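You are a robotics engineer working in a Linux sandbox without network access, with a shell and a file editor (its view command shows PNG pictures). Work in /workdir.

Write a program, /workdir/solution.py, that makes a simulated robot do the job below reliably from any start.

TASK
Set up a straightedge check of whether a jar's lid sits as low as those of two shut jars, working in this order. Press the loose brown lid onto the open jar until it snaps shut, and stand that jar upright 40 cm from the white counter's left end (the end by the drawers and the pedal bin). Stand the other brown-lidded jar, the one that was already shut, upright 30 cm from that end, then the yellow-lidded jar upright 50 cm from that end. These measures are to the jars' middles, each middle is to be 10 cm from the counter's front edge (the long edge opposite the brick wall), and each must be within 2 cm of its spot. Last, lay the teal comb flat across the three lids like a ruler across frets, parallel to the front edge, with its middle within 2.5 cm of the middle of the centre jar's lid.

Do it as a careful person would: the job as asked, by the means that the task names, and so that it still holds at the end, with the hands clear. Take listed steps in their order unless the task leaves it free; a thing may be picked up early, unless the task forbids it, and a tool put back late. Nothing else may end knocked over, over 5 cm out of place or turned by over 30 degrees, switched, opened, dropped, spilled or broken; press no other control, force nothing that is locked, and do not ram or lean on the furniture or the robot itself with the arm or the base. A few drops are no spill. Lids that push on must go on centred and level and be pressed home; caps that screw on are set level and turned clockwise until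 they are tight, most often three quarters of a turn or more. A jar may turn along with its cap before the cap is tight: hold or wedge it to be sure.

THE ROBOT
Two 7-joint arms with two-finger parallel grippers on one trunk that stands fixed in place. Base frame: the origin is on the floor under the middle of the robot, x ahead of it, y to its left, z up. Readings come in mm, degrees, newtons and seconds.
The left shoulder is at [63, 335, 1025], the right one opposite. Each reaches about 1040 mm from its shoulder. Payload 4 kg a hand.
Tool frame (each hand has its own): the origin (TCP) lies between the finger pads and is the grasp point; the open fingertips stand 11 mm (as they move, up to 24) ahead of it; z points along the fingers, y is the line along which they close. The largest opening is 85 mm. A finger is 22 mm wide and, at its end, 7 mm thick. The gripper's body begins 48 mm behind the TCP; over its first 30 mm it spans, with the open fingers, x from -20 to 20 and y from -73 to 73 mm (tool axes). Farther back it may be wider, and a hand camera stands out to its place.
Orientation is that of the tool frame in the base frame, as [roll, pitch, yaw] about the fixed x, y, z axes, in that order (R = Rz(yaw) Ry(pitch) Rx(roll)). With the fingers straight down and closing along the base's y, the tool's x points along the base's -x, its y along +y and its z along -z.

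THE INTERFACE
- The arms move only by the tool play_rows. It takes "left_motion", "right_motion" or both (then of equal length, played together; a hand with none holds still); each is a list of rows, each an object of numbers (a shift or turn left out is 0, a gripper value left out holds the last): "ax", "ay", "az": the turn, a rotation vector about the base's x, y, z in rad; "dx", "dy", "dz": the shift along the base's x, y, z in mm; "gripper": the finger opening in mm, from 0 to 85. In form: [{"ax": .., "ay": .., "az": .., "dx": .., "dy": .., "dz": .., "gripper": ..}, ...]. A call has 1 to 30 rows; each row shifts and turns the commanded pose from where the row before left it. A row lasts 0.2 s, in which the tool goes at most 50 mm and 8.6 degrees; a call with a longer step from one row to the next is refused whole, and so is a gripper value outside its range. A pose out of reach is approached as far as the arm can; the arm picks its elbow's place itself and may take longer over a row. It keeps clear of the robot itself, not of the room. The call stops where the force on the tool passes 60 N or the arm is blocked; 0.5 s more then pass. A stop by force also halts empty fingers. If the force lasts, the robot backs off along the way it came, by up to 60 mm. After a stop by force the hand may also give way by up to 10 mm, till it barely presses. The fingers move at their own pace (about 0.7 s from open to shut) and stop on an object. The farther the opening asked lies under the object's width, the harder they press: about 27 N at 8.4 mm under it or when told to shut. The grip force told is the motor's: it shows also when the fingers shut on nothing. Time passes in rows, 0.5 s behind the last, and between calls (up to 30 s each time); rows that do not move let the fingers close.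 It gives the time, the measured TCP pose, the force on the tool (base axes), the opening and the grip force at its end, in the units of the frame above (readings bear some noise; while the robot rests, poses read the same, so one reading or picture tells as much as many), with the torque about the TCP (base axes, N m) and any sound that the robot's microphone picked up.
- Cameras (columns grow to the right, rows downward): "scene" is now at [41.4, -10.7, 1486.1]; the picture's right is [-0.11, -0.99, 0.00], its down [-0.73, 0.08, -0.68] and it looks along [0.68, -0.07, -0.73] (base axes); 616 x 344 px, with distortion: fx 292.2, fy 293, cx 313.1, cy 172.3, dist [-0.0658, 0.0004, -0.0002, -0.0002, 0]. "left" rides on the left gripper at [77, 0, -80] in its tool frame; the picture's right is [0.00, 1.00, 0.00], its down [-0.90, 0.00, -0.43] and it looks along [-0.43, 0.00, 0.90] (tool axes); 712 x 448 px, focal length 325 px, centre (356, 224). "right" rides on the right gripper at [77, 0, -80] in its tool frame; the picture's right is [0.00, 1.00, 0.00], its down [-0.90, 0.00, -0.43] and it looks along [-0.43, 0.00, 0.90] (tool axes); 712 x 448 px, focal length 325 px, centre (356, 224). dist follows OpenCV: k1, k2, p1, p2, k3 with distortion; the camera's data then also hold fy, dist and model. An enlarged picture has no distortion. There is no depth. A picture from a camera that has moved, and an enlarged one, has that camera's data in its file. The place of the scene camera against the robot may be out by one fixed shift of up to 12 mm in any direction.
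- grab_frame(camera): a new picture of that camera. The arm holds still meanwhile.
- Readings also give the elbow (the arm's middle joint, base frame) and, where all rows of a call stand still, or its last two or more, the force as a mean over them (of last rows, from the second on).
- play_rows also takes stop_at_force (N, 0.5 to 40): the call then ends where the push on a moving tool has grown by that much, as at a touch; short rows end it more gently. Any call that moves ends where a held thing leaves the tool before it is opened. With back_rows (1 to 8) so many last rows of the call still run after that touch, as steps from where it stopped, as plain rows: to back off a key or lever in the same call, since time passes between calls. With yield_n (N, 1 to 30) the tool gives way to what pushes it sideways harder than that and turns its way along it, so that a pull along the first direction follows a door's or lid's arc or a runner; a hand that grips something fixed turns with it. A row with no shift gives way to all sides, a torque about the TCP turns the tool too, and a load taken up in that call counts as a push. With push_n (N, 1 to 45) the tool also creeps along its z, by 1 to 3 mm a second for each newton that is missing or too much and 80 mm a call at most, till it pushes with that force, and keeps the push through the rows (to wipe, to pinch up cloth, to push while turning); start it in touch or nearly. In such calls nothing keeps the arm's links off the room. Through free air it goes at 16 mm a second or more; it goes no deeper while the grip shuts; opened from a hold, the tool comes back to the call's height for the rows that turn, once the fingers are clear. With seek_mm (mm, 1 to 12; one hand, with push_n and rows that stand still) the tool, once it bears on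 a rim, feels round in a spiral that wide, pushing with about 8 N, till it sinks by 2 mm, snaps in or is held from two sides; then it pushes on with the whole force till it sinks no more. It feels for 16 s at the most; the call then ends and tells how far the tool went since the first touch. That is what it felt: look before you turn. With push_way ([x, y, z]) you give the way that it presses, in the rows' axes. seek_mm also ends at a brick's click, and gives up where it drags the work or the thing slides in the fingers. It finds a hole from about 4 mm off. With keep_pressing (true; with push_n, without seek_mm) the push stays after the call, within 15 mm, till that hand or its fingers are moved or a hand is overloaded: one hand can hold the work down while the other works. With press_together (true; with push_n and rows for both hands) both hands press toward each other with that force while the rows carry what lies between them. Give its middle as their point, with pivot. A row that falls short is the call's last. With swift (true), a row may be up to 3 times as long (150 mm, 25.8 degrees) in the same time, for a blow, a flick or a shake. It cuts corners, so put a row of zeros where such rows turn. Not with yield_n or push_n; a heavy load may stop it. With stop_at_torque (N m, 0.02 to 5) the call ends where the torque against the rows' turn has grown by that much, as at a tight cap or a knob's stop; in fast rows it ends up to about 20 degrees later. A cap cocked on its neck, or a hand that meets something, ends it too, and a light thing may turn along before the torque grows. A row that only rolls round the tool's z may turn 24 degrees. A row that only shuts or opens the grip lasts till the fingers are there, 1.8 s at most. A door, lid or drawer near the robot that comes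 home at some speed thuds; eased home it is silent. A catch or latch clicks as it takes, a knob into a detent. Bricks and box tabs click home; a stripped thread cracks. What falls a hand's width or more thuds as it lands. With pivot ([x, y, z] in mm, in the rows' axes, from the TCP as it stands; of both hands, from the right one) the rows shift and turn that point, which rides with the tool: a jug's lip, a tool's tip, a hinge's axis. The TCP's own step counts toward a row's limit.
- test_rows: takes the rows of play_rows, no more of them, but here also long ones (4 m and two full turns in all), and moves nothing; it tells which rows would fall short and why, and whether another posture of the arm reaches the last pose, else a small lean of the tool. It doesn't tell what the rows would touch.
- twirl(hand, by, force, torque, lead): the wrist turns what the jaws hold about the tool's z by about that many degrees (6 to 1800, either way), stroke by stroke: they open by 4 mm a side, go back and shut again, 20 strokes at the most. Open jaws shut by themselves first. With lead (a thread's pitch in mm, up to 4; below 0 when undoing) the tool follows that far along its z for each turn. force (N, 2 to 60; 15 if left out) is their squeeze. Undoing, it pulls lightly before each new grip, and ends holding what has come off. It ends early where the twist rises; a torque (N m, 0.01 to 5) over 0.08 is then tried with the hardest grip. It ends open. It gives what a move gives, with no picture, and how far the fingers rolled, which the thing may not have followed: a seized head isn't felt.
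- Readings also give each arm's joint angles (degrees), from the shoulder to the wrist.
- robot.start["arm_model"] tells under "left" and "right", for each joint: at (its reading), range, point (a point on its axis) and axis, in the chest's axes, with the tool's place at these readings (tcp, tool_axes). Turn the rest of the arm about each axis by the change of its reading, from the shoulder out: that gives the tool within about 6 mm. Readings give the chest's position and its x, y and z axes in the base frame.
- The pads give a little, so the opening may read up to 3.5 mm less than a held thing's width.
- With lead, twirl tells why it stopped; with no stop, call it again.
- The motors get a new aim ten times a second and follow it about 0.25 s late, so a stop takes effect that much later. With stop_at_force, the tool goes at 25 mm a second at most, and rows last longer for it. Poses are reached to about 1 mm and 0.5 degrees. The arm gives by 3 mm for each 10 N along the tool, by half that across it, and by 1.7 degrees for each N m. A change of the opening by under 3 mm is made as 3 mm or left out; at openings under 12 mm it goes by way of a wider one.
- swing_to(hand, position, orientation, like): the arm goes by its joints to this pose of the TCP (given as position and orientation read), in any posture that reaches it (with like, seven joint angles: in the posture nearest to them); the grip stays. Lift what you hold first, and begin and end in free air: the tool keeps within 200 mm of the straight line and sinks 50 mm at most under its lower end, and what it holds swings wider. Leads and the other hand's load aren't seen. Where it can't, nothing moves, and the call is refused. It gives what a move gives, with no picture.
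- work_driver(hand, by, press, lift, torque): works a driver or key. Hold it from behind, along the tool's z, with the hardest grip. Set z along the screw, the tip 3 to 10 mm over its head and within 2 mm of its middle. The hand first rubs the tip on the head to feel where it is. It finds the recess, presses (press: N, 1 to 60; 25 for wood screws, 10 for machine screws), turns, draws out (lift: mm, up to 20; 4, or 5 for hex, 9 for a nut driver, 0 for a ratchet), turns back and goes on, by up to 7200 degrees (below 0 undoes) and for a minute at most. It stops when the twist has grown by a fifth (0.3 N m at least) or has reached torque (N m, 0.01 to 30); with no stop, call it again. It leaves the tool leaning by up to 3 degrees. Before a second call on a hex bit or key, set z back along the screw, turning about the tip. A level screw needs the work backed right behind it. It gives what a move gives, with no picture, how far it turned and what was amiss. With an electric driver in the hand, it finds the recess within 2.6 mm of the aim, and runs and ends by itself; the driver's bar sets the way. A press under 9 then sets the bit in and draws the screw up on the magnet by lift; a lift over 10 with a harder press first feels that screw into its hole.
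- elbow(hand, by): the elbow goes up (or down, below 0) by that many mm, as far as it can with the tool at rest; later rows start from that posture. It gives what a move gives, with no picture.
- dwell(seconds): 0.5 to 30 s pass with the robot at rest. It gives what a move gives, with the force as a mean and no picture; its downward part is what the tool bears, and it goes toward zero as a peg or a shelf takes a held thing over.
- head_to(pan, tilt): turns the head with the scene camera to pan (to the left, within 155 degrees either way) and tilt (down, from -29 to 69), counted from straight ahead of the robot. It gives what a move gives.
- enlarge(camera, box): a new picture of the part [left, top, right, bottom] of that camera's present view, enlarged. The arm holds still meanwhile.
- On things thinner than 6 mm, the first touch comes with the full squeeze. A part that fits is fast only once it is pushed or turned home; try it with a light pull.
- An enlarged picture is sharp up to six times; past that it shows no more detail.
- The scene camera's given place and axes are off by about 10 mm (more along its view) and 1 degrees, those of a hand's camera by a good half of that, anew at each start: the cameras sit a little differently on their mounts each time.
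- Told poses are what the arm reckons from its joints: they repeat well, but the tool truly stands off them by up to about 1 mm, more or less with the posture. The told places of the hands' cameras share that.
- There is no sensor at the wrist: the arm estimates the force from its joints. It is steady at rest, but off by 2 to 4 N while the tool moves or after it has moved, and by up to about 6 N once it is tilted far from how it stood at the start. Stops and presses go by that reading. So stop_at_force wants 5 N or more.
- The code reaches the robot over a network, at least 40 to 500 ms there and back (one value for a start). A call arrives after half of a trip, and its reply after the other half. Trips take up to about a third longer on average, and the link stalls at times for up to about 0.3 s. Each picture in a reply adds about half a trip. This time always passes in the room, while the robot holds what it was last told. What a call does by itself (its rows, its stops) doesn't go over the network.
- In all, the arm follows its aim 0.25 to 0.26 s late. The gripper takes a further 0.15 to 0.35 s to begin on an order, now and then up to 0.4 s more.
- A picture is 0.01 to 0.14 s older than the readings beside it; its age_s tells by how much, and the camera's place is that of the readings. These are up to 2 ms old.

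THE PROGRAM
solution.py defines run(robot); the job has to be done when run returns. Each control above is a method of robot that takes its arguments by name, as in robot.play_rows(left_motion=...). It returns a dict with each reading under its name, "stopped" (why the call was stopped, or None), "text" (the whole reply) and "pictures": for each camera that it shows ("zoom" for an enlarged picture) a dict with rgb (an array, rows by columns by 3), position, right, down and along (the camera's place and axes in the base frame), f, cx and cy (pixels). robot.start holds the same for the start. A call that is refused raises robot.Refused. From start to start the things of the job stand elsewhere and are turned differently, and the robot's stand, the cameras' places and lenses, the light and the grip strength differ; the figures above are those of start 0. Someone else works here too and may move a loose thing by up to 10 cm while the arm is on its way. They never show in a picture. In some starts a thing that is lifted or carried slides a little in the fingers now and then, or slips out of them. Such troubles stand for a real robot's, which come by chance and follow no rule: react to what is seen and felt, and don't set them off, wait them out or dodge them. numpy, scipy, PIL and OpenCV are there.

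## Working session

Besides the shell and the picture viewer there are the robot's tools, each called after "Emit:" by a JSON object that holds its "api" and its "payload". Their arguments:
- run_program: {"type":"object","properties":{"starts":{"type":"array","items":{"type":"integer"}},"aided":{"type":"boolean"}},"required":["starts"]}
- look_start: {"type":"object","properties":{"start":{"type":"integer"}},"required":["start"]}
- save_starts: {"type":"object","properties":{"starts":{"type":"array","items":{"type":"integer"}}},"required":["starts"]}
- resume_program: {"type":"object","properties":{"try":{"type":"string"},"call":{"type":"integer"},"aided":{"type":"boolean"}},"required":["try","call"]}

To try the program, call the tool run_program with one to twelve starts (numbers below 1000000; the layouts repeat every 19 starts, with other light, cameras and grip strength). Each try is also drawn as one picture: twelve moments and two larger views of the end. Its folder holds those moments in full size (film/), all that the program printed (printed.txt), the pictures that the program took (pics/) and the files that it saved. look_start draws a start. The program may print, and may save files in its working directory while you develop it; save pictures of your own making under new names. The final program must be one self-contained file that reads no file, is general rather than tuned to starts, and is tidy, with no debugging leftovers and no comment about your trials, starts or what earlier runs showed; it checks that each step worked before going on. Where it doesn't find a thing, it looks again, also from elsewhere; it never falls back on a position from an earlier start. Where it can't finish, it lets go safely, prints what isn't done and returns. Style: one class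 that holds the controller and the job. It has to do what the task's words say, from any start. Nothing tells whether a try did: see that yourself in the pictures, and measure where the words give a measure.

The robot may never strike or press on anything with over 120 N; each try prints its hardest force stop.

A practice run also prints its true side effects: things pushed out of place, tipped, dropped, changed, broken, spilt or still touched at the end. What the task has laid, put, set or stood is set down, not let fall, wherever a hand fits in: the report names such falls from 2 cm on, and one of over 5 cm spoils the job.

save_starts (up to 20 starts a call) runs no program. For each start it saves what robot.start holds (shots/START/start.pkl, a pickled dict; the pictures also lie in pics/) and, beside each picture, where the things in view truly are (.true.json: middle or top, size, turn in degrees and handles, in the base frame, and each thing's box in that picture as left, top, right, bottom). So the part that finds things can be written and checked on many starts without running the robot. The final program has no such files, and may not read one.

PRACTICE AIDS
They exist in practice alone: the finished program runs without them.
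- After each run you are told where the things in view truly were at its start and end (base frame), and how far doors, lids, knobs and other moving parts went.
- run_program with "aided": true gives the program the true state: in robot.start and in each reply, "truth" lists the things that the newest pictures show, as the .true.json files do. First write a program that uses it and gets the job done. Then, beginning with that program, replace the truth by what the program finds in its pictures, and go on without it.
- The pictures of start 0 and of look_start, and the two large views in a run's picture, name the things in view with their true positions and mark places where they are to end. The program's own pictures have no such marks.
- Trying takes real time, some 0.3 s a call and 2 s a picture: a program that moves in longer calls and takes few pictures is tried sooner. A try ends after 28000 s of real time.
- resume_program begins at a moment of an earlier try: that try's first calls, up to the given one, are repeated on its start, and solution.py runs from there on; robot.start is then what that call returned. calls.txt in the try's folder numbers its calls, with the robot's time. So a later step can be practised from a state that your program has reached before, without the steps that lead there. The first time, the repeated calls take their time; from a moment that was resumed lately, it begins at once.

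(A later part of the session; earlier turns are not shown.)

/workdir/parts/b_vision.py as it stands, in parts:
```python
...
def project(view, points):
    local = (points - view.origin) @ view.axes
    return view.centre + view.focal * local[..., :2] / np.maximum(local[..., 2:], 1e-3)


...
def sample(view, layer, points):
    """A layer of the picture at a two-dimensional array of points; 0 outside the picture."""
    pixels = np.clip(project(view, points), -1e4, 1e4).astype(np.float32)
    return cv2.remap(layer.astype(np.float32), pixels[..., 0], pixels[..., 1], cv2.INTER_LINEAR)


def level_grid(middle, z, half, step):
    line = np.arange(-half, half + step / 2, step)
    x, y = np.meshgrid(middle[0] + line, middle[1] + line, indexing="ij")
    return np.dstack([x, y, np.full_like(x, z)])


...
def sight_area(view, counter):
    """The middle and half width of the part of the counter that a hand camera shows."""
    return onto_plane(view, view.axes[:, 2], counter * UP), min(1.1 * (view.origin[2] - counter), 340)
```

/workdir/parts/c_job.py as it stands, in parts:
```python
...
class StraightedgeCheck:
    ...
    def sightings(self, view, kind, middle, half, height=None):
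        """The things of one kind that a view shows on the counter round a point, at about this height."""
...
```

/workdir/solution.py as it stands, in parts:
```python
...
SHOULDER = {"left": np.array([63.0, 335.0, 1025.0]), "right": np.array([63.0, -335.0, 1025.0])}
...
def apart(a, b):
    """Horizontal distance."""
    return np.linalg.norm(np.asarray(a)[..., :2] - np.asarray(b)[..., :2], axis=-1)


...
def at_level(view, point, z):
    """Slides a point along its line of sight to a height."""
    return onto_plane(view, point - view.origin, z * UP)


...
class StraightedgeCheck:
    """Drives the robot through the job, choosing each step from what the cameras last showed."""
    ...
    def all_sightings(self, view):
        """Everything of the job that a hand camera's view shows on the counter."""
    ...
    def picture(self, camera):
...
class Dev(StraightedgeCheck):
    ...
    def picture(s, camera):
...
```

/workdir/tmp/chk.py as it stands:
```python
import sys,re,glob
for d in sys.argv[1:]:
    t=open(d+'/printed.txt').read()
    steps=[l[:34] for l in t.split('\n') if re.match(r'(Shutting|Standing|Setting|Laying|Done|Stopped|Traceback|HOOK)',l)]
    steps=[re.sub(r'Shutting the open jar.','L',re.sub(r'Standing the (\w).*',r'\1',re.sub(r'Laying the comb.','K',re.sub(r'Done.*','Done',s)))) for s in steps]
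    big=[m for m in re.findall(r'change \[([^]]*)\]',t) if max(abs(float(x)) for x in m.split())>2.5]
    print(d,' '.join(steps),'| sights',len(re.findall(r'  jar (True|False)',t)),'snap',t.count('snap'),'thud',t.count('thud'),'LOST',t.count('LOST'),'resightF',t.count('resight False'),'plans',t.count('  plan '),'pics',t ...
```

```bash
cd /workdir; python3 tmp/chk.py runs/012_*; awk '/Shutting/{f=1} f{print} /Standing/{if(f)exit}' runs/012_start6/printed.txt | cut -c1-150 | grep -v PIC
```

```text
runs/012_start0 L c b y K Done | sights 1 snap 1 thud 0 LOST 0 resightF 0 plans 6 pics 43 slides []
runs/012_start1 L c b y K Done | sights 1 snap 1 thud 0 LOST 0 resightF 0 plans 5 pics 42 slides []
runs/012_start13 L c b y K Done | sights 1 snap 1 thud 0 LOST 0 resightF 0 plans 7 pics 44 slides []
runs/012_start2 L c b y K Done | sights 1 snap 1 thud 0 LOST 0 resightF 0 plans 5 pics 42 slides []
runs/012_start3 L c b y K Done | sights 1 snap 1 thud 0 LOST 0 resightF 0 plans 9 pics 46 slides []
runs/012_start4 L c b y K Done | sights 1 snap 1 thud 0 LOST 0 resightF 0 plans 5 pics 42 slides []
runs/012_start6 L c b y K K Done | sights 1 snap 1 thud 0 LOST 0 resightF 0 plans 7 pics 47 slides []
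runs/012_start7 L c b y K Done | sights 1 snap 1 thud 0 LOST 0 resightF 0 plans 5 pics 42 slides []
Shutting the open jar.
  plan lid ('left', 8, -30, -30, 0, [[368.0, 156.0, 977.0], [444.0, 103.0, 977.0]])
   t=60.8 l [406.3, 143.2, 1006.6, -109.8, 0.1, -0.1] Fz=1.0 w=85.3 g=0.0    
   t=63.6 l [365.9, 157.0, 1006.3, -29.9, 8.3, 0.0] Fz=1.5 w=85.3 g=0.1    
  seen: lid err(-0.7 -1.0 1.9) | centre err(0.3 -1.1 1.4)
   t=65.2 l [364.9, 156.9, 1006.2, -30.0, 8.3, 0.0] Fz=1.6 w=85.3 g=0.0    
   t=70.1 l [365.6, 156.3, 912.1, -30.0, 8.2, 0.0] Fz=2.3 w=85.3 g=0.2 {'stop_at_force': 6} stopped in row 20 (left hand): the force on the tool chang
   t=70.9 l [365.2, 156.9, 917.0, -30.0, 8.3, 0.0] Fz=1.9 w=85.3 g=0.0    
  resight True  [366.5 154.4 910.9] sl 0.0 err(-1.5 -1.6 1.9)
   t=72.5 l [365.5, 156.8, 917.3, -30.0, 8.3, 0.0] Fz=2.4 w=71.2 g=32.5    
   t=73.6 l [364.9, 157.0, 935.0, -30.0, 8.3, 0.0] Fz=1.1 w=71.2 g=32.1    
  held:  [366.1 154.8 928.9] sl 0.0 err(-0.9 -1.2 0.9) change [-0.6 -1.2  0.3]
   t=75.0 l [365.2, 156.8, 977.7, -30.1, 8.2, 0.0] Fz=-0.3 w=71.2 g=32.5    
   t=76.0 l [388.2, 135.9, 977.5, -30.0, 8.2, 0.0] Fz=0.6 w=71.2 g=33.5    
  held:  [389.5 133.5 971.3] sl 0.1 err(-1.5 -1.5 1.3) change [ 0.2 -0.2 -0.1]
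  jar True  [442.7 101.5 950.4] sl 0.0 err(-0.3 -1.5 1.4)
   t=78.0 l [441.1, 104.5, 977.9, -30.0, 8.2, 0.0] Fz=-0.3 w=71.2 g=32.4    
  held:  [442.5 102.3 971.5] sl 0.1 err(-1.5 -1.7 1.5) change [ 0.1  0.2 -0.1]
   t=79.2 l [431.6, 110.1, 978.1, -29.8, 21.4, -0.6] Fz=0.2 w=71.2 g=32.7    
   t=80.6 l [431.3, 109.4, 967.8, -29.9, 21.2, -0.6] Fz=1.7 w=71.2 g=32.7 {'stop_at_force': 12}   
   t=82.5 l [441.2, 103.7, 967.6, -29.9, 21.2, -0.5] Fz=1.2 w=71.2 g=32.6 {'stop_at_force': 12}   
   t=85.5 l [446.8, 100.4, 962.6, -30.1, 8.4, 0.0] Fz=-0.1 w=71.2 g=32.5 {'stop_at_force': 12}   
   t=87.2 l [446.9, 100.3, 961.9, -30.1, 8.4, 0.0] Fz=1.2 w=71.2 g=32.5 {'stop_at_force': 7} stopped in row 5 (left hand): the force on the tool chang
   t=88.2 l [447.2, 100.1, 961.5, -30.0, 8.7, -0.1] Fz=11.5 w=71.2 g=33.2    
   t=89.0 l [447.6, 100.1, 960.4, -30.1, 8.7, 0.1] Fz=15.2 w=71.2 g=33.1   snap 
   t=89.8 l [447.6, 100.1, 960.4, -30.1, 8.9, 0.1] Fz=21.9 w=71.2 g=32.6    
   t=90.8 l [447.6, 100.0, 960.5, -30.1, 8.8, 0.1] Fz=2.5 w=71.2 g=33.0    
   t=92.0 l [446.7, 99.9, 960.4, -30.1, 8.4, 0.0] Fz=1.9 w=71.2 g=33.1 {'stop_at_force': 6} stopped in row 3 (left hand): the force on the tool change
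   t=93.4 l [446.7, 99.9, 960.4, -30.1, 8.4, 0.0] Fz=0.6 w=85.3 g=0.0    
   t=94.4 l [446.1, 100.6, 1006.9, -30.1, 8.5, 0.0] Fz=-0.6 w=85.3 g=0.0    
   t=95.5 l [427.6, 110.4, 1067.1, -31.8, 22.1, -0.2] Fz=-0.3 w=85.3 g=0.0    
  seen: lid err(0.0 -0.3 1.4)
Standing the centre jar.
```

```bash
cd /workdir; grep -E "MOUNT|CORNER" runs/012_start*/printed.txt | cut -c10-100; awk '/Laying/{f=1} f{print}' runs/012_start6/printed.txt | cut -c1-170 | grep -v '^\s*$'; grep -E "plan|seen|THING|Standing|Laying|Shutting" runs/012_start3/printed.txt | cut -c1-170
```

```text
start0/printed.txt:MOUNT right [-3.7  2.5 -6.4] [-0.19 -0.04 -0.24] counter 900.3
start0/printed.txt:MOUNT left [ 2.5 -4.5  4.5] [-0.05  0.23  0.51] counter 901.4
start0/printed.txt:CORNER [212.7 139.6] -44.88 err [ 0.6 -2.4]
start1/printed.txt:MOUNT right [ 0.5  0.1 -4.5] [0.21 0.27 0.25] counter 900.1
start1/printed.txt:MOUNT left [-0.5  1.4 -7.9] [-0.34  0.18  0.12] counter 899.4
start1/printed.txt:CORNER [212.3 139.9] -44.98 err [ 0.2 -2.1]
start13/printed.txt:MOUNT right [5.9 3.5 2.2] [ 0.06 -0.12 -0.28] counter 900.3
start13/printed.txt:MOUNT left [ 1.4  0.2 -6.3] [-0.43  0.14 -0.39] counter 899.1
start13/printed.txt:CORNER [282.1 139.1] -44.90 err [-1.1 -2.9]
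start2/printed.txt:MOUNT right [-0.2  0.8  4.2] [-0.02 -0.07 -0.19] counter 901.2
start2/printed.txt:MOUNT left [1.8 7.3 0.1] [-0.25  0.36  0.08] counter 900.6
start2/printed.txt:CORNER [212.  140.9] -45.00 err [-0.2 -1. ]
start3/printed.txt:MOUNT right [ 3.6 -0.2 -5.4] [0.38 0.26 0.13] counter 899.9
start3/printed.txt:MOUNT left [ 0.8  0.9 -1.2] [-0.65  0.09 -0.03] counter 900.8
start3/printed.txt:CORNER [247.5 102.7] -44.86 err [ 0.3 -3.3]
start4/printed.txt:MOUNT right [3.2 3.5 4. ] [-0.26 -0.21 -0.69] counter 899.2
start4/printed.txt:MOUNT left [ 2.2 -5.6 -1.5] [ 0.11  0.06 -0.13] counter 900.0
start4/printed.txt:CORNER [248.6 176. ] -44.98 err [ 1.4 -1. ]
start6/printed.txt:MOUNT right [ 1.1 -0.6  2. ] [ 0.09 -0.46 -0.64] counter 899.8
start6/printed.txt:MOUNT left [0.3 0.3 7.7] [-0.03  0.57 -0.17] counter 901.4
start6/printed.txt:CORNER [212.  139.8] -44.93 err [-0.2 -2.2]
start7/printed.txt:MOUNT right [-7.2  0.8  3.9] [ 0.16 -0.19 -0.46] counter 899.8
start7/printed.txt:MOUNT left [ 1.2 -6.  -4.2] [ 0.19  0.17 -0.2 ] counter 899.2
start7/printed.txt:CORNER [211.8 141.1] -44.97 err [-0.4 -0.9]
Laying the comb.
  plan comb ('left', 4, -45, -45, 0, [[639.0, 45.0, 971.0], [568.0, -70.0, 971.0]])
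   t=171.9 r [280.5, -459.1, 1150.1, 20.2, 0.1, 0.2] Fz=0.0 w=85.3 g=0.0    
   t=175.2 l [637.4, 46.5, 1006.1, -45.0, 3.8, 0.0] Fz=1.3 w=53.3 g=0.1    
   PIC 36 left ['next_step', 'put', 'take']
  seen: comb err(-0.8 -0.9 1.4 yaw 0.2)
   t=176.5 l [638.1, 46.7, 1006.1, -45.0, 4.0, -0.1] Fz=0.2 w=53.3 g=0.0    
   t=181.0 l [638.2, 46.9, 920.6, -45.0, 4.0, -0.1] Fz=1.9 w=53.3 g=0.0 {'stop_at_force': 6} stopped in row 18 (left hand): the force on the tool changed by as much as wa
   t=181.8 l [638.0, 47.0, 921.5, -45.0, 4.0, -0.1] Fz=0.8 w=53.3 g=0.0    
   PIC 37 left ['put', 'take', 'lower_around']
  resight True  [639.2  45.1 905.4] sl 0.0 err(-0.8 -0.9 1.4 yaw 0.2)
   t=183.2 l [638.1, 46.8, 922.8, -45.1, 4.1, 0.0] Fz=3.0 w=40.0 g=33.3    
   t=184.2 l [637.6, 46.8, 939.8, -45.0, 4.0, -0.1] Fz=0.3 w=40.0 g=32.7    
   PIC 38 left ['take', 'check_held', 'check_held']
  held:  [638.9  45.4 922.4] sl 0.1 err(-0.1 -0.6 1.4 yaw 0.3) change [0. 0. 0.]
   t=185.9 l [637.3, 46.4, 988.9, -45.0, 4.0, -0.1] Fz=1.0 w=40.0 g=33.2    
   t=187.6 l [581.4, -43.6, 989.0, -45.0, 4.1, 0.1] Fz=1.1 w=25.5 g=0.1  stopped in row 6 (left hand): the held thing left the tool; the commanded pose is now the   
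   t=189.0 l [581.3, -43.6, 988.8, -45.0, 4.1, 0.0] Fz=1.0 w=53.6 g=0.0    
   t=189.8 l [581.2, -43.3, 1005.8, -45.0, 4.0, 0.0] Fz=0.4 w=53.6 g=0.1    
   t=191.6 l [562.2, -30.4, 1066.9, -35.9, 22.2, -0.1] Fz=1.0 w=85.3 g=0.1    
   PIC 39 left ['put', 'find', 'view_from_above']
  seen: yellow err(-0.3 -0.7 1.4) | comb err(-1.4 -0.3 1.4 yaw 0.2) | centre err(-0.4 -0.8 1.4) | brown  err(-1.0 -0.9 1.4)
Laying the comb.
  plan comb None
   t=196.1 l [279.9, 459.4, 1149.1, -20.1, -0.1, 0.0] Fz=0.5 w=85.3 g=0.1    
   t=200.2 r [608.7, -11.2, 1007.0, 45.0, 0.2, 0.3] Fz=-0.6 w=0.0 g=26.6    
   t=205.4 r [608.7, -11.3, 927.8, 45.0, 0.1, 0.3] Fz=1.7 w=0.0 g=26.6 {'stop_at_force': 6} stopped in row 21 (right hand): the force on the tool changed by as much as wa
   t=206.3 r [608.9, -11.3, 927.8, 45.0, 0.2, 0.3] Fz=3.7 w=0.0 g=23.4    
   t=209.3 r [675.5, 6.5, 928.1, 45.0, 0.1, 0.4] Fz=3.2 w=0.0 g=26.3    
   t=210.7 r [675.0, 5.9, 945.0, 45.0, 0.5, 0.1] Fz=-1.2 w=0.0 g=26.1    ['right hand out of reach, approached as far as the arm can: row 2 (row 2: joint 4 at its end (1 
   t=213.8 r [578.5, -28.4, 1004.7, 30.8, 22.4, 0.1] Fz=0.4 w=85.3 g=0.1    
   PIC 40 right ['drag_free', 'find', 'view_from_above']
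  seen: comb err(0.6 -1.1 1.4 yaw -0.1) | centre err(1.5 -0.3 1.4)
  plan comb ('left', 8, -41, -45, 25, [[649.0, -3.0, 971.0], [567.0, -71.0, 971.0]])
   t=218.1 r [277.8, -461.4, 1087.7, 20.1, 0.3, 0.1] Fz=-1.0 w=85.3 g=0.0    
   t=223.5 l [665.1, -17.0, 1005.4, -41.0, 7.5, 0.1] Fz=0.6 w=53.3 g=0.1    
   PIC 41 left ['next_step', 'put', 'take']
  seen: yellow err(-0.3 -1.2 1.4) | comb err(-0.5 -1.0 1.4 yaw 0.1)
   t=224.9 l [664.0, -17.3, 1006.3, -41.0, 7.7, 0.1] Fz=0.4 w=53.3 g=0.0    
   t=229.1 l [664.3, -16.5, 921.1, -41.1, 7.8, 0.0] Fz=4.8 w=53.6 g=0.8 {'stop_at_force': 6}   
   PIC 42 left ['put', 'take', 'lower_around']
  resight True  [646.7  -3.5 905.4] sl 0.0 err(-1.3 -1.5 1.4 yaw -0.1)
   t=231.1 l [664.4, -17.7, 923.5, -40.7, 8.2, 0.0] Fz=8.0 w=40.0 g=32.6    
   t=232.1 l [664.0, -16.3, 935.3, -40.6, 8.0, 0.0] Fz=0.6 w=40.0 g=32.9    
   PIC 43 left ['take', 'check_held', 'check_held']
  held:  [646.3  -2.4 917.2] sl 0.2 err(-1.7 -1.4 1.2 yaw -0.0) change [-0.4 -0.9  0. ]
   t=233.8 l [664.1, -16.7, 989.2, -40.6, 7.9, 0.0] Fz=-0.9 w=40.0 g=33.1    
   t=235.5 l [583.3, -85.5, 988.6, -44.3, 8.0, 0.1] Fz=-0.2 w=40.0 g=32.8    
   PIC 44 left ['carry', 'check_held', 'check_held']
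  held:  [566.5 -70.1 970.5] sl 0.2 err(-1.5 -1.1 1.5 yaw 0.2) change [-0.   0.4  0. ]
   t=236.6 l [583.7, -86.4, 988.3, -44.3, 8.0, 0.2] Fz=0.0 w=40.0 g=32.7    
   t=237.5 l [583.7, -86.2, 984.6, -44.3, 7.9, 0.2] Fz=1.5 w=40.0 g=33.0 {'stop_at_force': 6}   
   t=239.7 l [583.9, -86.3, 976.7, -44.3, 8.0, 0.1] Fz=1.3 w=40.0 g=32.5 {'stop_at_force': 6} stopped in row 8 (left hand): the force on the tool changed by as much as wa
   t=241.1 l [583.9, -86.4, 976.7, -44.3, 8.0, 0.2] Fz=1.3 w=52.8 g=0.1    
   t=242.1 l [583.8, -85.3, 1006.2, -44.3, 8.0, 0.2] Fz=0.4 w=52.8 g=0.0    
   t=244.1 l [548.6, -55.8, 1066.3, -38.7, 21.9, 0.0] Fz=1.3 w=84.8 g=0.1    
   PIC 45 left ['put', 'find', 'view_from_above']
  seen: yellow err(-0.3 -1.2 1.4) | comb err(-1.8 -1.0 1.4 yaw 0.5) | centre err(1.5 -0.3 1.4) | brown  err(-1.0 -0.9 1.4)
   t=245.6 l [548.5, -55.8, 1066.3, -38.7, 21.9, 0.0] Fz=1.2 w=84.8 g=0.1    
   PIC 46 left ['next_step', 'find', 'view_from_above']
  seen: yellow err(-0.3 -1.2 1.4) | comb err(-1.8 -0.9 1.4 yaw 0.4) | centre err(1.5 -0.3 1.4) | brown  err(-1.0 -0.9 1.4)
Done: the lid is shut, the three jars stand in their row and the comb lies across them.
   t=249.9 l [280.4, 460.4, 1149.1, -19.9, -0.1, 0.0] Fz=1.1 w=84.8 g=0.1    
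THING yellow jar [ 785.1 -161.7  953.8] sl 0.0 err(382.1 -281.7 44.8)
THING brown jar [ 700.8 -260.7  953.8] sl 0.0 err(297.8 -380.7 44.8)
THING comb [672.5  -8.4 904.8] sl 0.0 err(0.5 -1.4 0.8 yaw -0.0)
THING lid [404.3 119.5 910.3] sl 0.0 err(1.3 -0.5 1.3)
THING centre jar [476.8  65.8 949.8] sl 0.0 err(0.8 -0.2 0.8)
Shutting the open jar.
  plan lid ('left', 0, -30, -30, 0, [[404.0, 120.0, 976.0], [477.0, 66.0, 976.0]])
  seen: lid err(0.9 -0.3 1.3) | centre err(1.1 -0.7 0.8)
  seen: lid err(1.0 0.1 0.8)
Standing the centre jar.
  plan centre jar ('right', 0, 30, 30, 0, [[481.0, 62.0, 972.0], [602.0, -109.0, 972.0]])
  seen: centre err(2.0 0.6 0.8)
  plan centre jar ('right', 0, 30, 30, 0, [[482.0, 63.0, 972.0], [602.0, -109.0, 972.0]])
  seen: centre err(2.0 0.3 0.8)
  plan centre jar ('right', 0, 30, 30, 0, [[482.0, 62.0, 972.0], [602.0, -109.0, 972.0]])
  seen: centre err(2.0 0.4 0.8)
  plan centre jar ('right', 0, 30, 30, 0, [[482.0, 62.0, 972.0], [602.0, -109.0, 972.0]])
  seen: centre err(2.0 0.4 0.8)
  seen: brown  err(0.8 0.4 0.8) | centre err(0.9 0.0 0.8) | comb err(-0.4 -1.0 0.8 yaw 0.2)
Standing the brown jar.
  plan brown jar ('right', 4, 0, 0, 0, [[701.0, -261.0, 972.0], [695.0, -89.0, 972.0], [636.0, -11.0, 972.0], [531.0, -38.0, 972.0]])
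  seen: brown  err(1.4 -0.3 0.8) | yellow err(0.8 -0.7 0.8)
  seen: brown  err(1.4 0.1 0.8) | centre err(0.9 0.1 0.8) | comb err(0.1 -1.4 0.8 yaw 0.2)
Standing the yellow jar.
  plan yellow jar ('right', 20, 0, 0, 0, [[786.0, -163.0, 972.0], [672.0, -179.0, 972.0]])
  seen: yellow err(1.2 -0.5 0.8)
  seen: yellow err(1.4 -0.6 0.8) | comb err(-0.2 -1.3 0.8 yaw 0.2)
Laying the comb.
  plan comb ('left', 12, -45, -45, 0, [[672.0, -8.0, 971.0], [603.0, -109.0, 971.0]])
  seen: centre err(-0.7 -0.5 0.8) | comb err(0.1 -0.2 0.8 yaw -0.1)
  plan comb ('left', 12, -45, -45, 0, [[672.0, -7.0, 971.0], [603.0, -109.0, 971.0]])
  seen: centre err(-0.8 -0.7 0.8) | comb err(0.1 -0.0 0.8 yaw -0.0)
  seen: brown  err(1.4 0.1 0.8) | centre err(-0.8 -0.7 0.8) | yellow err(1.1 -1.9 0.8) | comb err(0.2 -0.1 0.8 yaw -0.8)
  seen: brown  err(1.4 0.1 0.8) | centre err(-0.8 -0.7 0.8) | yellow err(1.1 -1.9 0.8) | comb err(0.2 0.1 0.8 yaw -0.7)
```

```bash
cd /workdir; awk '/Standing the centre/{f=1} f{print} /Standing the brown/{exit}' runs/012_start3/printed.txt | cut -c1-150 | head -32; for s in 0 13 3; do grep -A9 -E "plan" runs/012_start$s/printed.txt | grep -E "plan|stop_at" | cut -c1-120; echo; done
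```

```text
Standing the centre jar.
  plan centre jar ('right', 0, 30, 30, 0, [[481.0, 62.0, 972.0], [602.0, -109.0, 972.0]])
   t=97.8 l [281.0, 459.5, 1149.0, -20.0, 0.4, -0.3] Fz=-0.5 w=85.1 g=0.2    
   t=101.2 r [483.7, 61.9, 1005.2, 29.8, -0.6, 0.0] Fz=0.1 w=85.1 g=0.2    
   PIC 19 right ['next_step', 'put', 'take']
  seen: centre err(2.0 0.6 0.8)
  plan centre jar ('right', 0, 30, 30, 0, [[482.0, 63.0, 972.0], [602.0, -109.0, 972.0]])
   t=102.9 r [484.7, 61.7, 1006.5, 29.8, -0.4, 0.2] Fz=-0.3 w=85.1 g=0.0    
   PIC 20 right ['next_step', 'put', 'take']
  seen: centre err(2.0 0.3 0.8)
  plan centre jar ('right', 0, 30, 30, 0, [[482.0, 62.0, 972.0], [602.0, -109.0, 972.0]])
   t=104.5 r [484.6, 61.8, 1006.5, 29.8, -0.4, 0.2] Fz=-0.4 w=85.1 g=0.0    
   PIC 21 right ['next_step', 'put', 'take']
  seen: centre err(2.0 0.4 0.8)
  plan centre jar ('right', 0, 30, 30, 0, [[482.0, 62.0, 972.0], [602.0, -109.0, 972.0]])
   t=106.1 r [484.6, 61.8, 1006.5, 29.8, -0.4, 0.2] Fz=-0.3 w=85.1 g=0.1    
   PIC 22 right ['next_step', 'put', 'take']
  seen: centre err(2.0 0.4 0.8)
   t=107.3 r [484.6, 61.8, 1006.5, 29.8, -0.4, 0.2] Fz=-0.4 w=85.1 g=0.0    
   t=110.1 r [484.7, 61.9, 951.0, 29.8, -0.4, 0.2] Fz=-0.2 w=85.1 g=0.1 {'stop_at_force': 6}   
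   PIC 23 right ['put', 'take', 'lower_around']
  resight True  [482.2  62.5 953.8] sl 0.0 err(2.2 0.5 0.8)
   t=111.8 r [484.7, 62.5, 951.8, 30.3, -0.4, 0.2] Fz=0.8 w=71.3 g=24.2    
   t=112.7 r [484.2, 61.1, 968.9, 30.3, -0.4, 0.1] Fz=-2.0 w=71.3 g=24.0    
   PIC 24 right ['take', 'check_held', 'check_held']
  held:  [482.8  58.9 970.9] sl 0.1 err(1.8 -0.1 0.9) change [ 0.5 -1.   0. ]
   t=113.6 r [484.2, 61.4, 969.5, 30.3, -0.4, 0.2] Fz=-2.1 w=71.3 g=23.7    
   t=116.2 r [605.8, -107.3, 970.2, 30.3, -0.4, 0.3] Fz=-1.6 w=71.3 g=24.0    
   PIC 25 right ['carry', 'check_held', 'check_held']
  held:  [ 604.3 -109.7  972. ] sl 0.1 err(1.3 0.3 -0.0) change [-0.1 -0.2 -0.2]
   t=117.1 r [605.8, -107.2, 969.9, 30.2, -0.4, 0.3] Fz=-2.1 w=71.3 g=24.3    
   t=118.1 r [606.0, -107.0, 960.5, 30.2, -0.4, 0.3] Fz=-1.4 w=71.3 g=24.2 {'stop_at_force': 6}   
  plan lid ('left', 8, -30, -30, 0, [[369.0, 156.0, 977.0], [447.0, 97.0, 977.0]])
   t=75.0 l [364.5, 156.9, 912.3, -29.8, 7.9, 0.0] Fz=1.4 w=85.3 g=1.1 {'stop_at_force': 6} stopped in row 20 (left hand
  plan centre jar ('left', 4, -30, -30, 0, [[453.0, 93.0, 972.0], [567.0, -72.0, 972.0]])
   t=108.4 l [453.2, 92.8, 950.7, -30.1, 4.0, 0.0] Fz=0.4 w=85.3 g=0.1 {'stop_at_force': 6}   
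  plan brown jar ('right', 0, 0, 0, 0, [[666.0, -225.0, 972.0], [661.0, -53.0, 972.0], [601.0, 26.0, 972.0], [496.0, -1.
  plan brown jar ('right', 0, 0, 0, 0, [[667.0, -226.0, 972.0], [661.0, -53.0, 972.0], [601.0, 26.0, 972.0], [496.0, -1.
   t=138.2 r [666.9, -224.5, 952.2, 0.4, -0.4, 0.2] Fz=-1.5 w=85.3 g=0.0 {'stop_at_force': 6}   
  plan yellow jar ('right', 16, 0, 0, 0, [[750.0, -126.0, 972.0], [638.0, -142.0, 972.0]])
   t=168.0 r [751.6, -127.0, 950.3, 0.1, 15.7, 0.1] Fz=-1.0 w=85.3 g=0.0 {'stop_at_force': 6}   
  plan comb ('left', 4, -45, -45, 0, [[637.0, 28.0, 971.0], [568.0, -71.0, 971.0]])
   t=196.1 l [635.0, 31.0, 921.5, -44.6, 3.8, -0.1] Fz=1.1 w=53.1 g=0.0 {'stop_at_force': 6} stopped in row 18 (left han

  plan lid ('left', 0, -30, -30, 0, [[439.0, 156.0, 975.0], [532.0, 80.0, 975.0]])
   t=68.9 l [439.6, 154.4, 910.8, -30.0, -0.2, 0.0] Fz=1.6 w=85.2 g=0.2 {'stop_at_force': 6} stopped in row 20 (left han
  plan centre jar ('right', 0, 30, 30, 0, [[537.0, 76.0, 970.0], [636.0, -72.0, 970.0]])
  plan centre jar ('right', 0, 30, 30, 0, [[536.0, 76.0, 970.0], [636.0, -72.0, 970.0]])
  plan centre jar ('right', 0, 30, 30, 0, [[536.0, 76.0, 970.0], [636.0, -72.0, 970.0]])
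   t=109.9 r [535.7, 78.1, 949.1, 30.3, -0.3, -0.2] Fz=-1.3 w=85.2 g=0.1 {'stop_at_force': 6}   
  plan brown jar ('right', 12, 15, 15, 0, [[738.0, -227.0, 970.0], [731.0, -54.0, 970.0], [671.0, 25.0, 970.0], [565.0, 
   t=130.7 r [734.3, -225.4, 948.8, 15.2, 11.9, -0.2] Fz=-0.4 w=84.8 g=0.0 {'stop_at_force': 6}   
  plan yellow jar ('right', 28, 0, 0, 0, [[822.0, -126.0, 970.0], [707.0, -143.0, 970.0]])
   t=155.6 r [820.3, -126.1, 948.3, 0.3, 27.8, -0.4] Fz=0.9 w=84.8 g=0.0 {'stop_at_force': 6}   
  plan comb ('left', 16, -45, -45, 0, [[707.0, 29.0, 969.0], [639.0, -70.0, 969.0]])
   t=185.7 l [705.2, 30.8, 922.7, -44.7, 15.8, -0.2] Fz=1.5 w=53.2 g=0.0 {'stop_at_force': 6} stopped in row 18 (left ha

  plan lid ('left', 0, -30, -30, 0, [[404.0, 120.0, 976.0], [477.0, 66.0, 976.0]])
   t=70.1 l [405.1, 120.0, 910.9, -30.0, -0.0, 0.0] Fz=2.4 w=85.1 g=0.0 {'stop_at_force': 6} stopped in row 20 (left han
  plan centre jar ('right', 0, 30, 30, 0, [[481.0, 62.0, 972.0], [602.0, -109.0, 972.0]])
  plan centre jar ('right', 0, 30, 30, 0, [[482.0, 63.0, 972.0], [602.0, -109.0, 972.0]])
  plan centre jar ('right', 0, 30, 30, 0, [[482.0, 62.0, 972.0], [602.0, -109.0, 972.0]])
  plan centre jar ('right', 0, 30, 30, 0, [[482.0, 62.0, 972.0], [602.0, -109.0, 972.0]])
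   t=110.1 r [484.7, 61.9, 951.0, 29.8, -0.4, 0.2] Fz=-0.2 w=85.1 g=0.1 {'stop_at_force': 6}   
  plan brown jar ('right', 4, 0, 0, 0, [[701.0, -261.0, 972.0], [695.0, -89.0, 972.0], [636.0, -11.0, 972.0], [531.0, -3
   t=133.0 r [700.6, -262.6, 950.2, 0.4, 3.8, 0.4] Fz=0.3 w=85.1 g=0.1 {'stop_at_force': 6}   
  plan yellow jar ('right', 20, 0, 0, 0, [[786.0, -163.0, 972.0], [672.0, -179.0, 972.0]])
   t=157.1 r [786.1, -162.7, 951.1, 0.3, 19.9, 0.3] Fz=0.9 w=85.1 g=0.0 {'stop_at_force': 6}   
  plan comb ('left', 12, -45, -45, 0, [[672.0, -8.0, 971.0], [603.0, -109.0, 971.0]])
  plan comb ('left', 12, -45, -45, 0, [[672.0, -7.0, 971.0], [603.0, -109.0, 971.0]])
   t=185.8 l [671.5, -6.3, 922.4, -45.2, 12.3, 0.0] Fz=2.3 w=53.2 g=0.2 {'stop_at_force': 6} stopped in row 18 (left han
```

```bash
cd /workdir; cat tmp/lib.py; cat > tmp/e1.py <<'E'
import sys,pickle,glob,numpy as np
sys.path.insert(0,'/workdir'); sys.path.insert(0,'/workdir/tmp')
from solution import *
from multiprocessing import Pool
def mk(L,s):
    j=StraightedgeCheck.__new__(StraightedgeCheck)
    j.counter,j.corner,j.yaw,j.mount=L['counter'],L['corner'],L['yaw'],L['mount']; j.things={}
    j.reading=s['reading']; j.aim={h:np.zeros(6) for h in SHOULDER}
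    class R:
        def grab_frame(_,camera): return {'pictures':{camera:s['pic']}}
    j.robot=R(); return j
def one(d):
    L=pickle.load(open(d+'/log.pkl','rb')); out=[]
    for i,s in enumerate(L['saved']):
        if s['camera']=='scene' or not s['truth'] or s['who'][-1] not in('take','view_from_above'): continue
        j=mk(L,s); v=j.picture(s['camera'])
        for f in j.all_sightings(v):
            nm={'open':'body butter jar','comb':'comb'}.get(f.kind,'lid')
            T=[t for t in s['truth'] if t['name']==nm]
            if not T: out.append((d[5:],i,f.kind,f.exact,999,np.round(f.top))); continue
            tops=[np.r_[t['centre'][:2],t['foot_top_z'][1]] for t in T]
            e=min(apart(at_level(v,f.top,t[2]) if not f.exact else f.top,t) for t in tops)
            out.append((d[5:],i,f.kind,f.exact,round(e,1),np.round(f.top)))
    return out
if __name__=='__main__':
    R=sum(Pool(2).map(one,sys.argv[1:]),[])
    for ex in (True,False):
        for k in ('brown','yellow','comb','open'):
            e=[r[4] for r in R if r[3]==ex and r[2]==k]
            if e: print(ex,k,len(e),np.percentile(e,[50,90,100]).round(1))
    for r in R:
        if r[4]>(4 if r[3] else 8): print(*r)
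E
python3 tmp/e1.py runs/012_*
```

```text
import pickle,sys,numpy as np,cv2
exec(open('/workdir/parts/a_head.py').read()); exec(open('/workdir/parts/b_vision.py').read())
def getview(s,mount=None):
    view=make_view(s['pic']); cam=s['camera']
    if cam!='scene':
        remount(view,mount if mount is not None else s['mount'])
        r=s['reading']; ax=Rotation.from_euler('xyz',r[cam+'_orientation'],degrees=True).as_matrix()
        fingers=np.zeros(view.seen.shape,np.uint8)
        for side in (-1,1):
            pts=np.array(r[cam+'_position'])+finger_points(r[cam+'_grip_width'],side)@ax.T
            cv2.fillConvexPoly(fingers,cv2.convexHull(project(view,pts).astype(np.int32)),1)
        view.seen&=cv2.dilate(fingers,np.ones((9,9)))==0
    return view
True brown 103 [1.1 2.  2.9]
True yellow 35 [1.2 1.8 2.1]
True comb 67 [0.9 1.9 2.5]
True open 33 [  1.5   3.9 215.4]
False brown 56 [1.4 2.1 3.5]
False yellow 32 [1.5 2.5 9.3]
False comb 24 [ 1.6 89.3 98.1]
012_start0 19 open True 144.5 [527. 217. 950.]
012_start0 24 comb False 34.8 [654. -21. 958.]
012_start13 19 comb False 98.1 [640. 100. 903.]
012_start3 19 comb False 92.1 [608.  60. 905.]
012_start3 20 comb False 34.8 [647.  18. 905.]
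012_start3 21 comb False 90.0 [609.  58. 905.]
012_start3 22 comb False 87.8 [611.  56. 905.]
012_start3 33 open True 215.4 [568. 173. 950.]
012_start3 39 yellow False 8.7 [ 655. -204.  910.]
012_start3 40 yellow False 9.3 [ 655. -204.  910.]
012_start6 2 open True 4.2 [446. 100. 950.]
012_start7 19 open True 158.5 [531. 216. 948.]
```

```bash
cd /workdir; cat > tmp/e2.py <<'E'
from e1 import *
import cv2
def two(d):
    L=pickle.load(open(d+'/log.pkl','rb')); out=[]
    for i,s in enumerate(L['saved']):
        if s['camera']=='scene' or not s['truth'] or i<1 or s['who'][-1]=='calibrate': continue
        j=mk(L,s); v=j.picture(s['camera'])
        J=[t['centre'] for t in s['truth'] if t['name']=='body butter jar']
        for f in j.sightings(v,'open',*sight_area(v,j.counter)):
            e=min([apart(f.top,t) for t in J]+[999]); p=project(v,f.top).astype(int)
            im=cv2.copyMakeBorder(s['pic']['rgb'],100,100,100,100,0)[p[1]:p[1]+200,p[0]:p[0]+200]
            out.append((d[5:],i,round(e,1),round(f.likeness,2),im))
    return out
if __name__=='__main__':
    R=sum(Pool(2).map(two,sys.argv[1:]),[])
    print('true',np.percentile([r[3] for r in R if r[2]<8],[0,5,25,50,100]))
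    B=[r for r in R if r[2]>=8]
    for r in B: print(*r[:4])
    B+=sorted([r for r in R if r[2]<8],key=lambda r:r[3])[:3]
    cv2.imwrite('tmp/d.png',np.hstack([r[4] for r in B[:7]])[...,::-1])
E
python3 tmp/e2.py runs/012_*
```

```text
true [0.33 0.42 0.61 0.73 0.81]
012_start0 19 144.5 0.27
012_start1 8 289.0 0.35
012_start13 8 275.4 0.41
012_start2 8 219.9 0.42
012_start3 33 215.4 0.27
012_start4 7 296.2 0.41
012_start6 8 267.1 0.4
012_start7 7 277.3 0.31
012_start7 19 158.5 0.27
```

View /workdir/tmp/d.png

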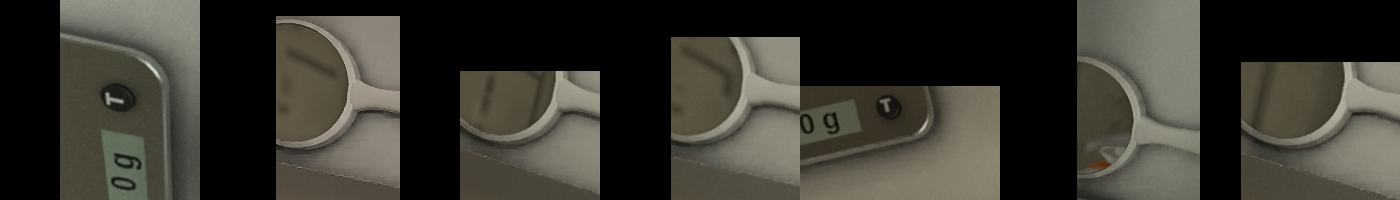

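```bash
cd /workdir; cat > tmp/e3.py <<'E'
from e1 import *
def two(d):
    L=pickle.load(open(d+'/log.pkl','rb')); out=[]
    if 'mount' not in L: return []
    for i,s in enumerate(L['saved']):
        if s['camera']=='scene' or not s['truth'] or i<1 or i>24 or s['who'][-1]=='calibrate': continue
        j=mk(L,s); v=j.picture(s['camera'])
        J=[t['centre'] for t in s['truth'] if t['name']=='body butter jar']
        for f in j.sightings(v,'open',*sight_area(v,j.counter)):
            e=min([apart(f.top,t) for t in J]+[999])
            g=level_grid(f.top,f.top[2],60,2.0); r=apart(g,f.top); l=sample(v,v.light,g); sn=sample(v,v.seen,g)>.9
            out.append((e<8,round(f.likeness,2),round(float(np.median(l[(r<20)&sn])),2),round(float(np.percentile(l[(r>45)&(r<60)&sn],75)),2),d[5:],i))
    return out
if __name__=='__main__':
    R=sum(Pool(2).map(two,sys.argv[1:]),[])
    for t in (True,False):
        A=np.array([r[1:4] for r in R if r[0]==t]); print(t,len(A),'light',np.percentile(A[:,1],[0,5,50,95,100]).round(2),'ratio',np.percentile(A[:,1]/A[:,2],[0,5,50,95,100]).round(2))
E
python3 tmp/e3.py runs/012_* runs/007_*
```

```text
True 72 light [0.43 0.53 0.82 0.92 0.96] ratio [0.45 0.47 0.84 1.   1.06]
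False 14 light [0.36 0.37 0.52 0.58 0.59] ratio [0.46 0.49 0.61 0.68 0.69]
```

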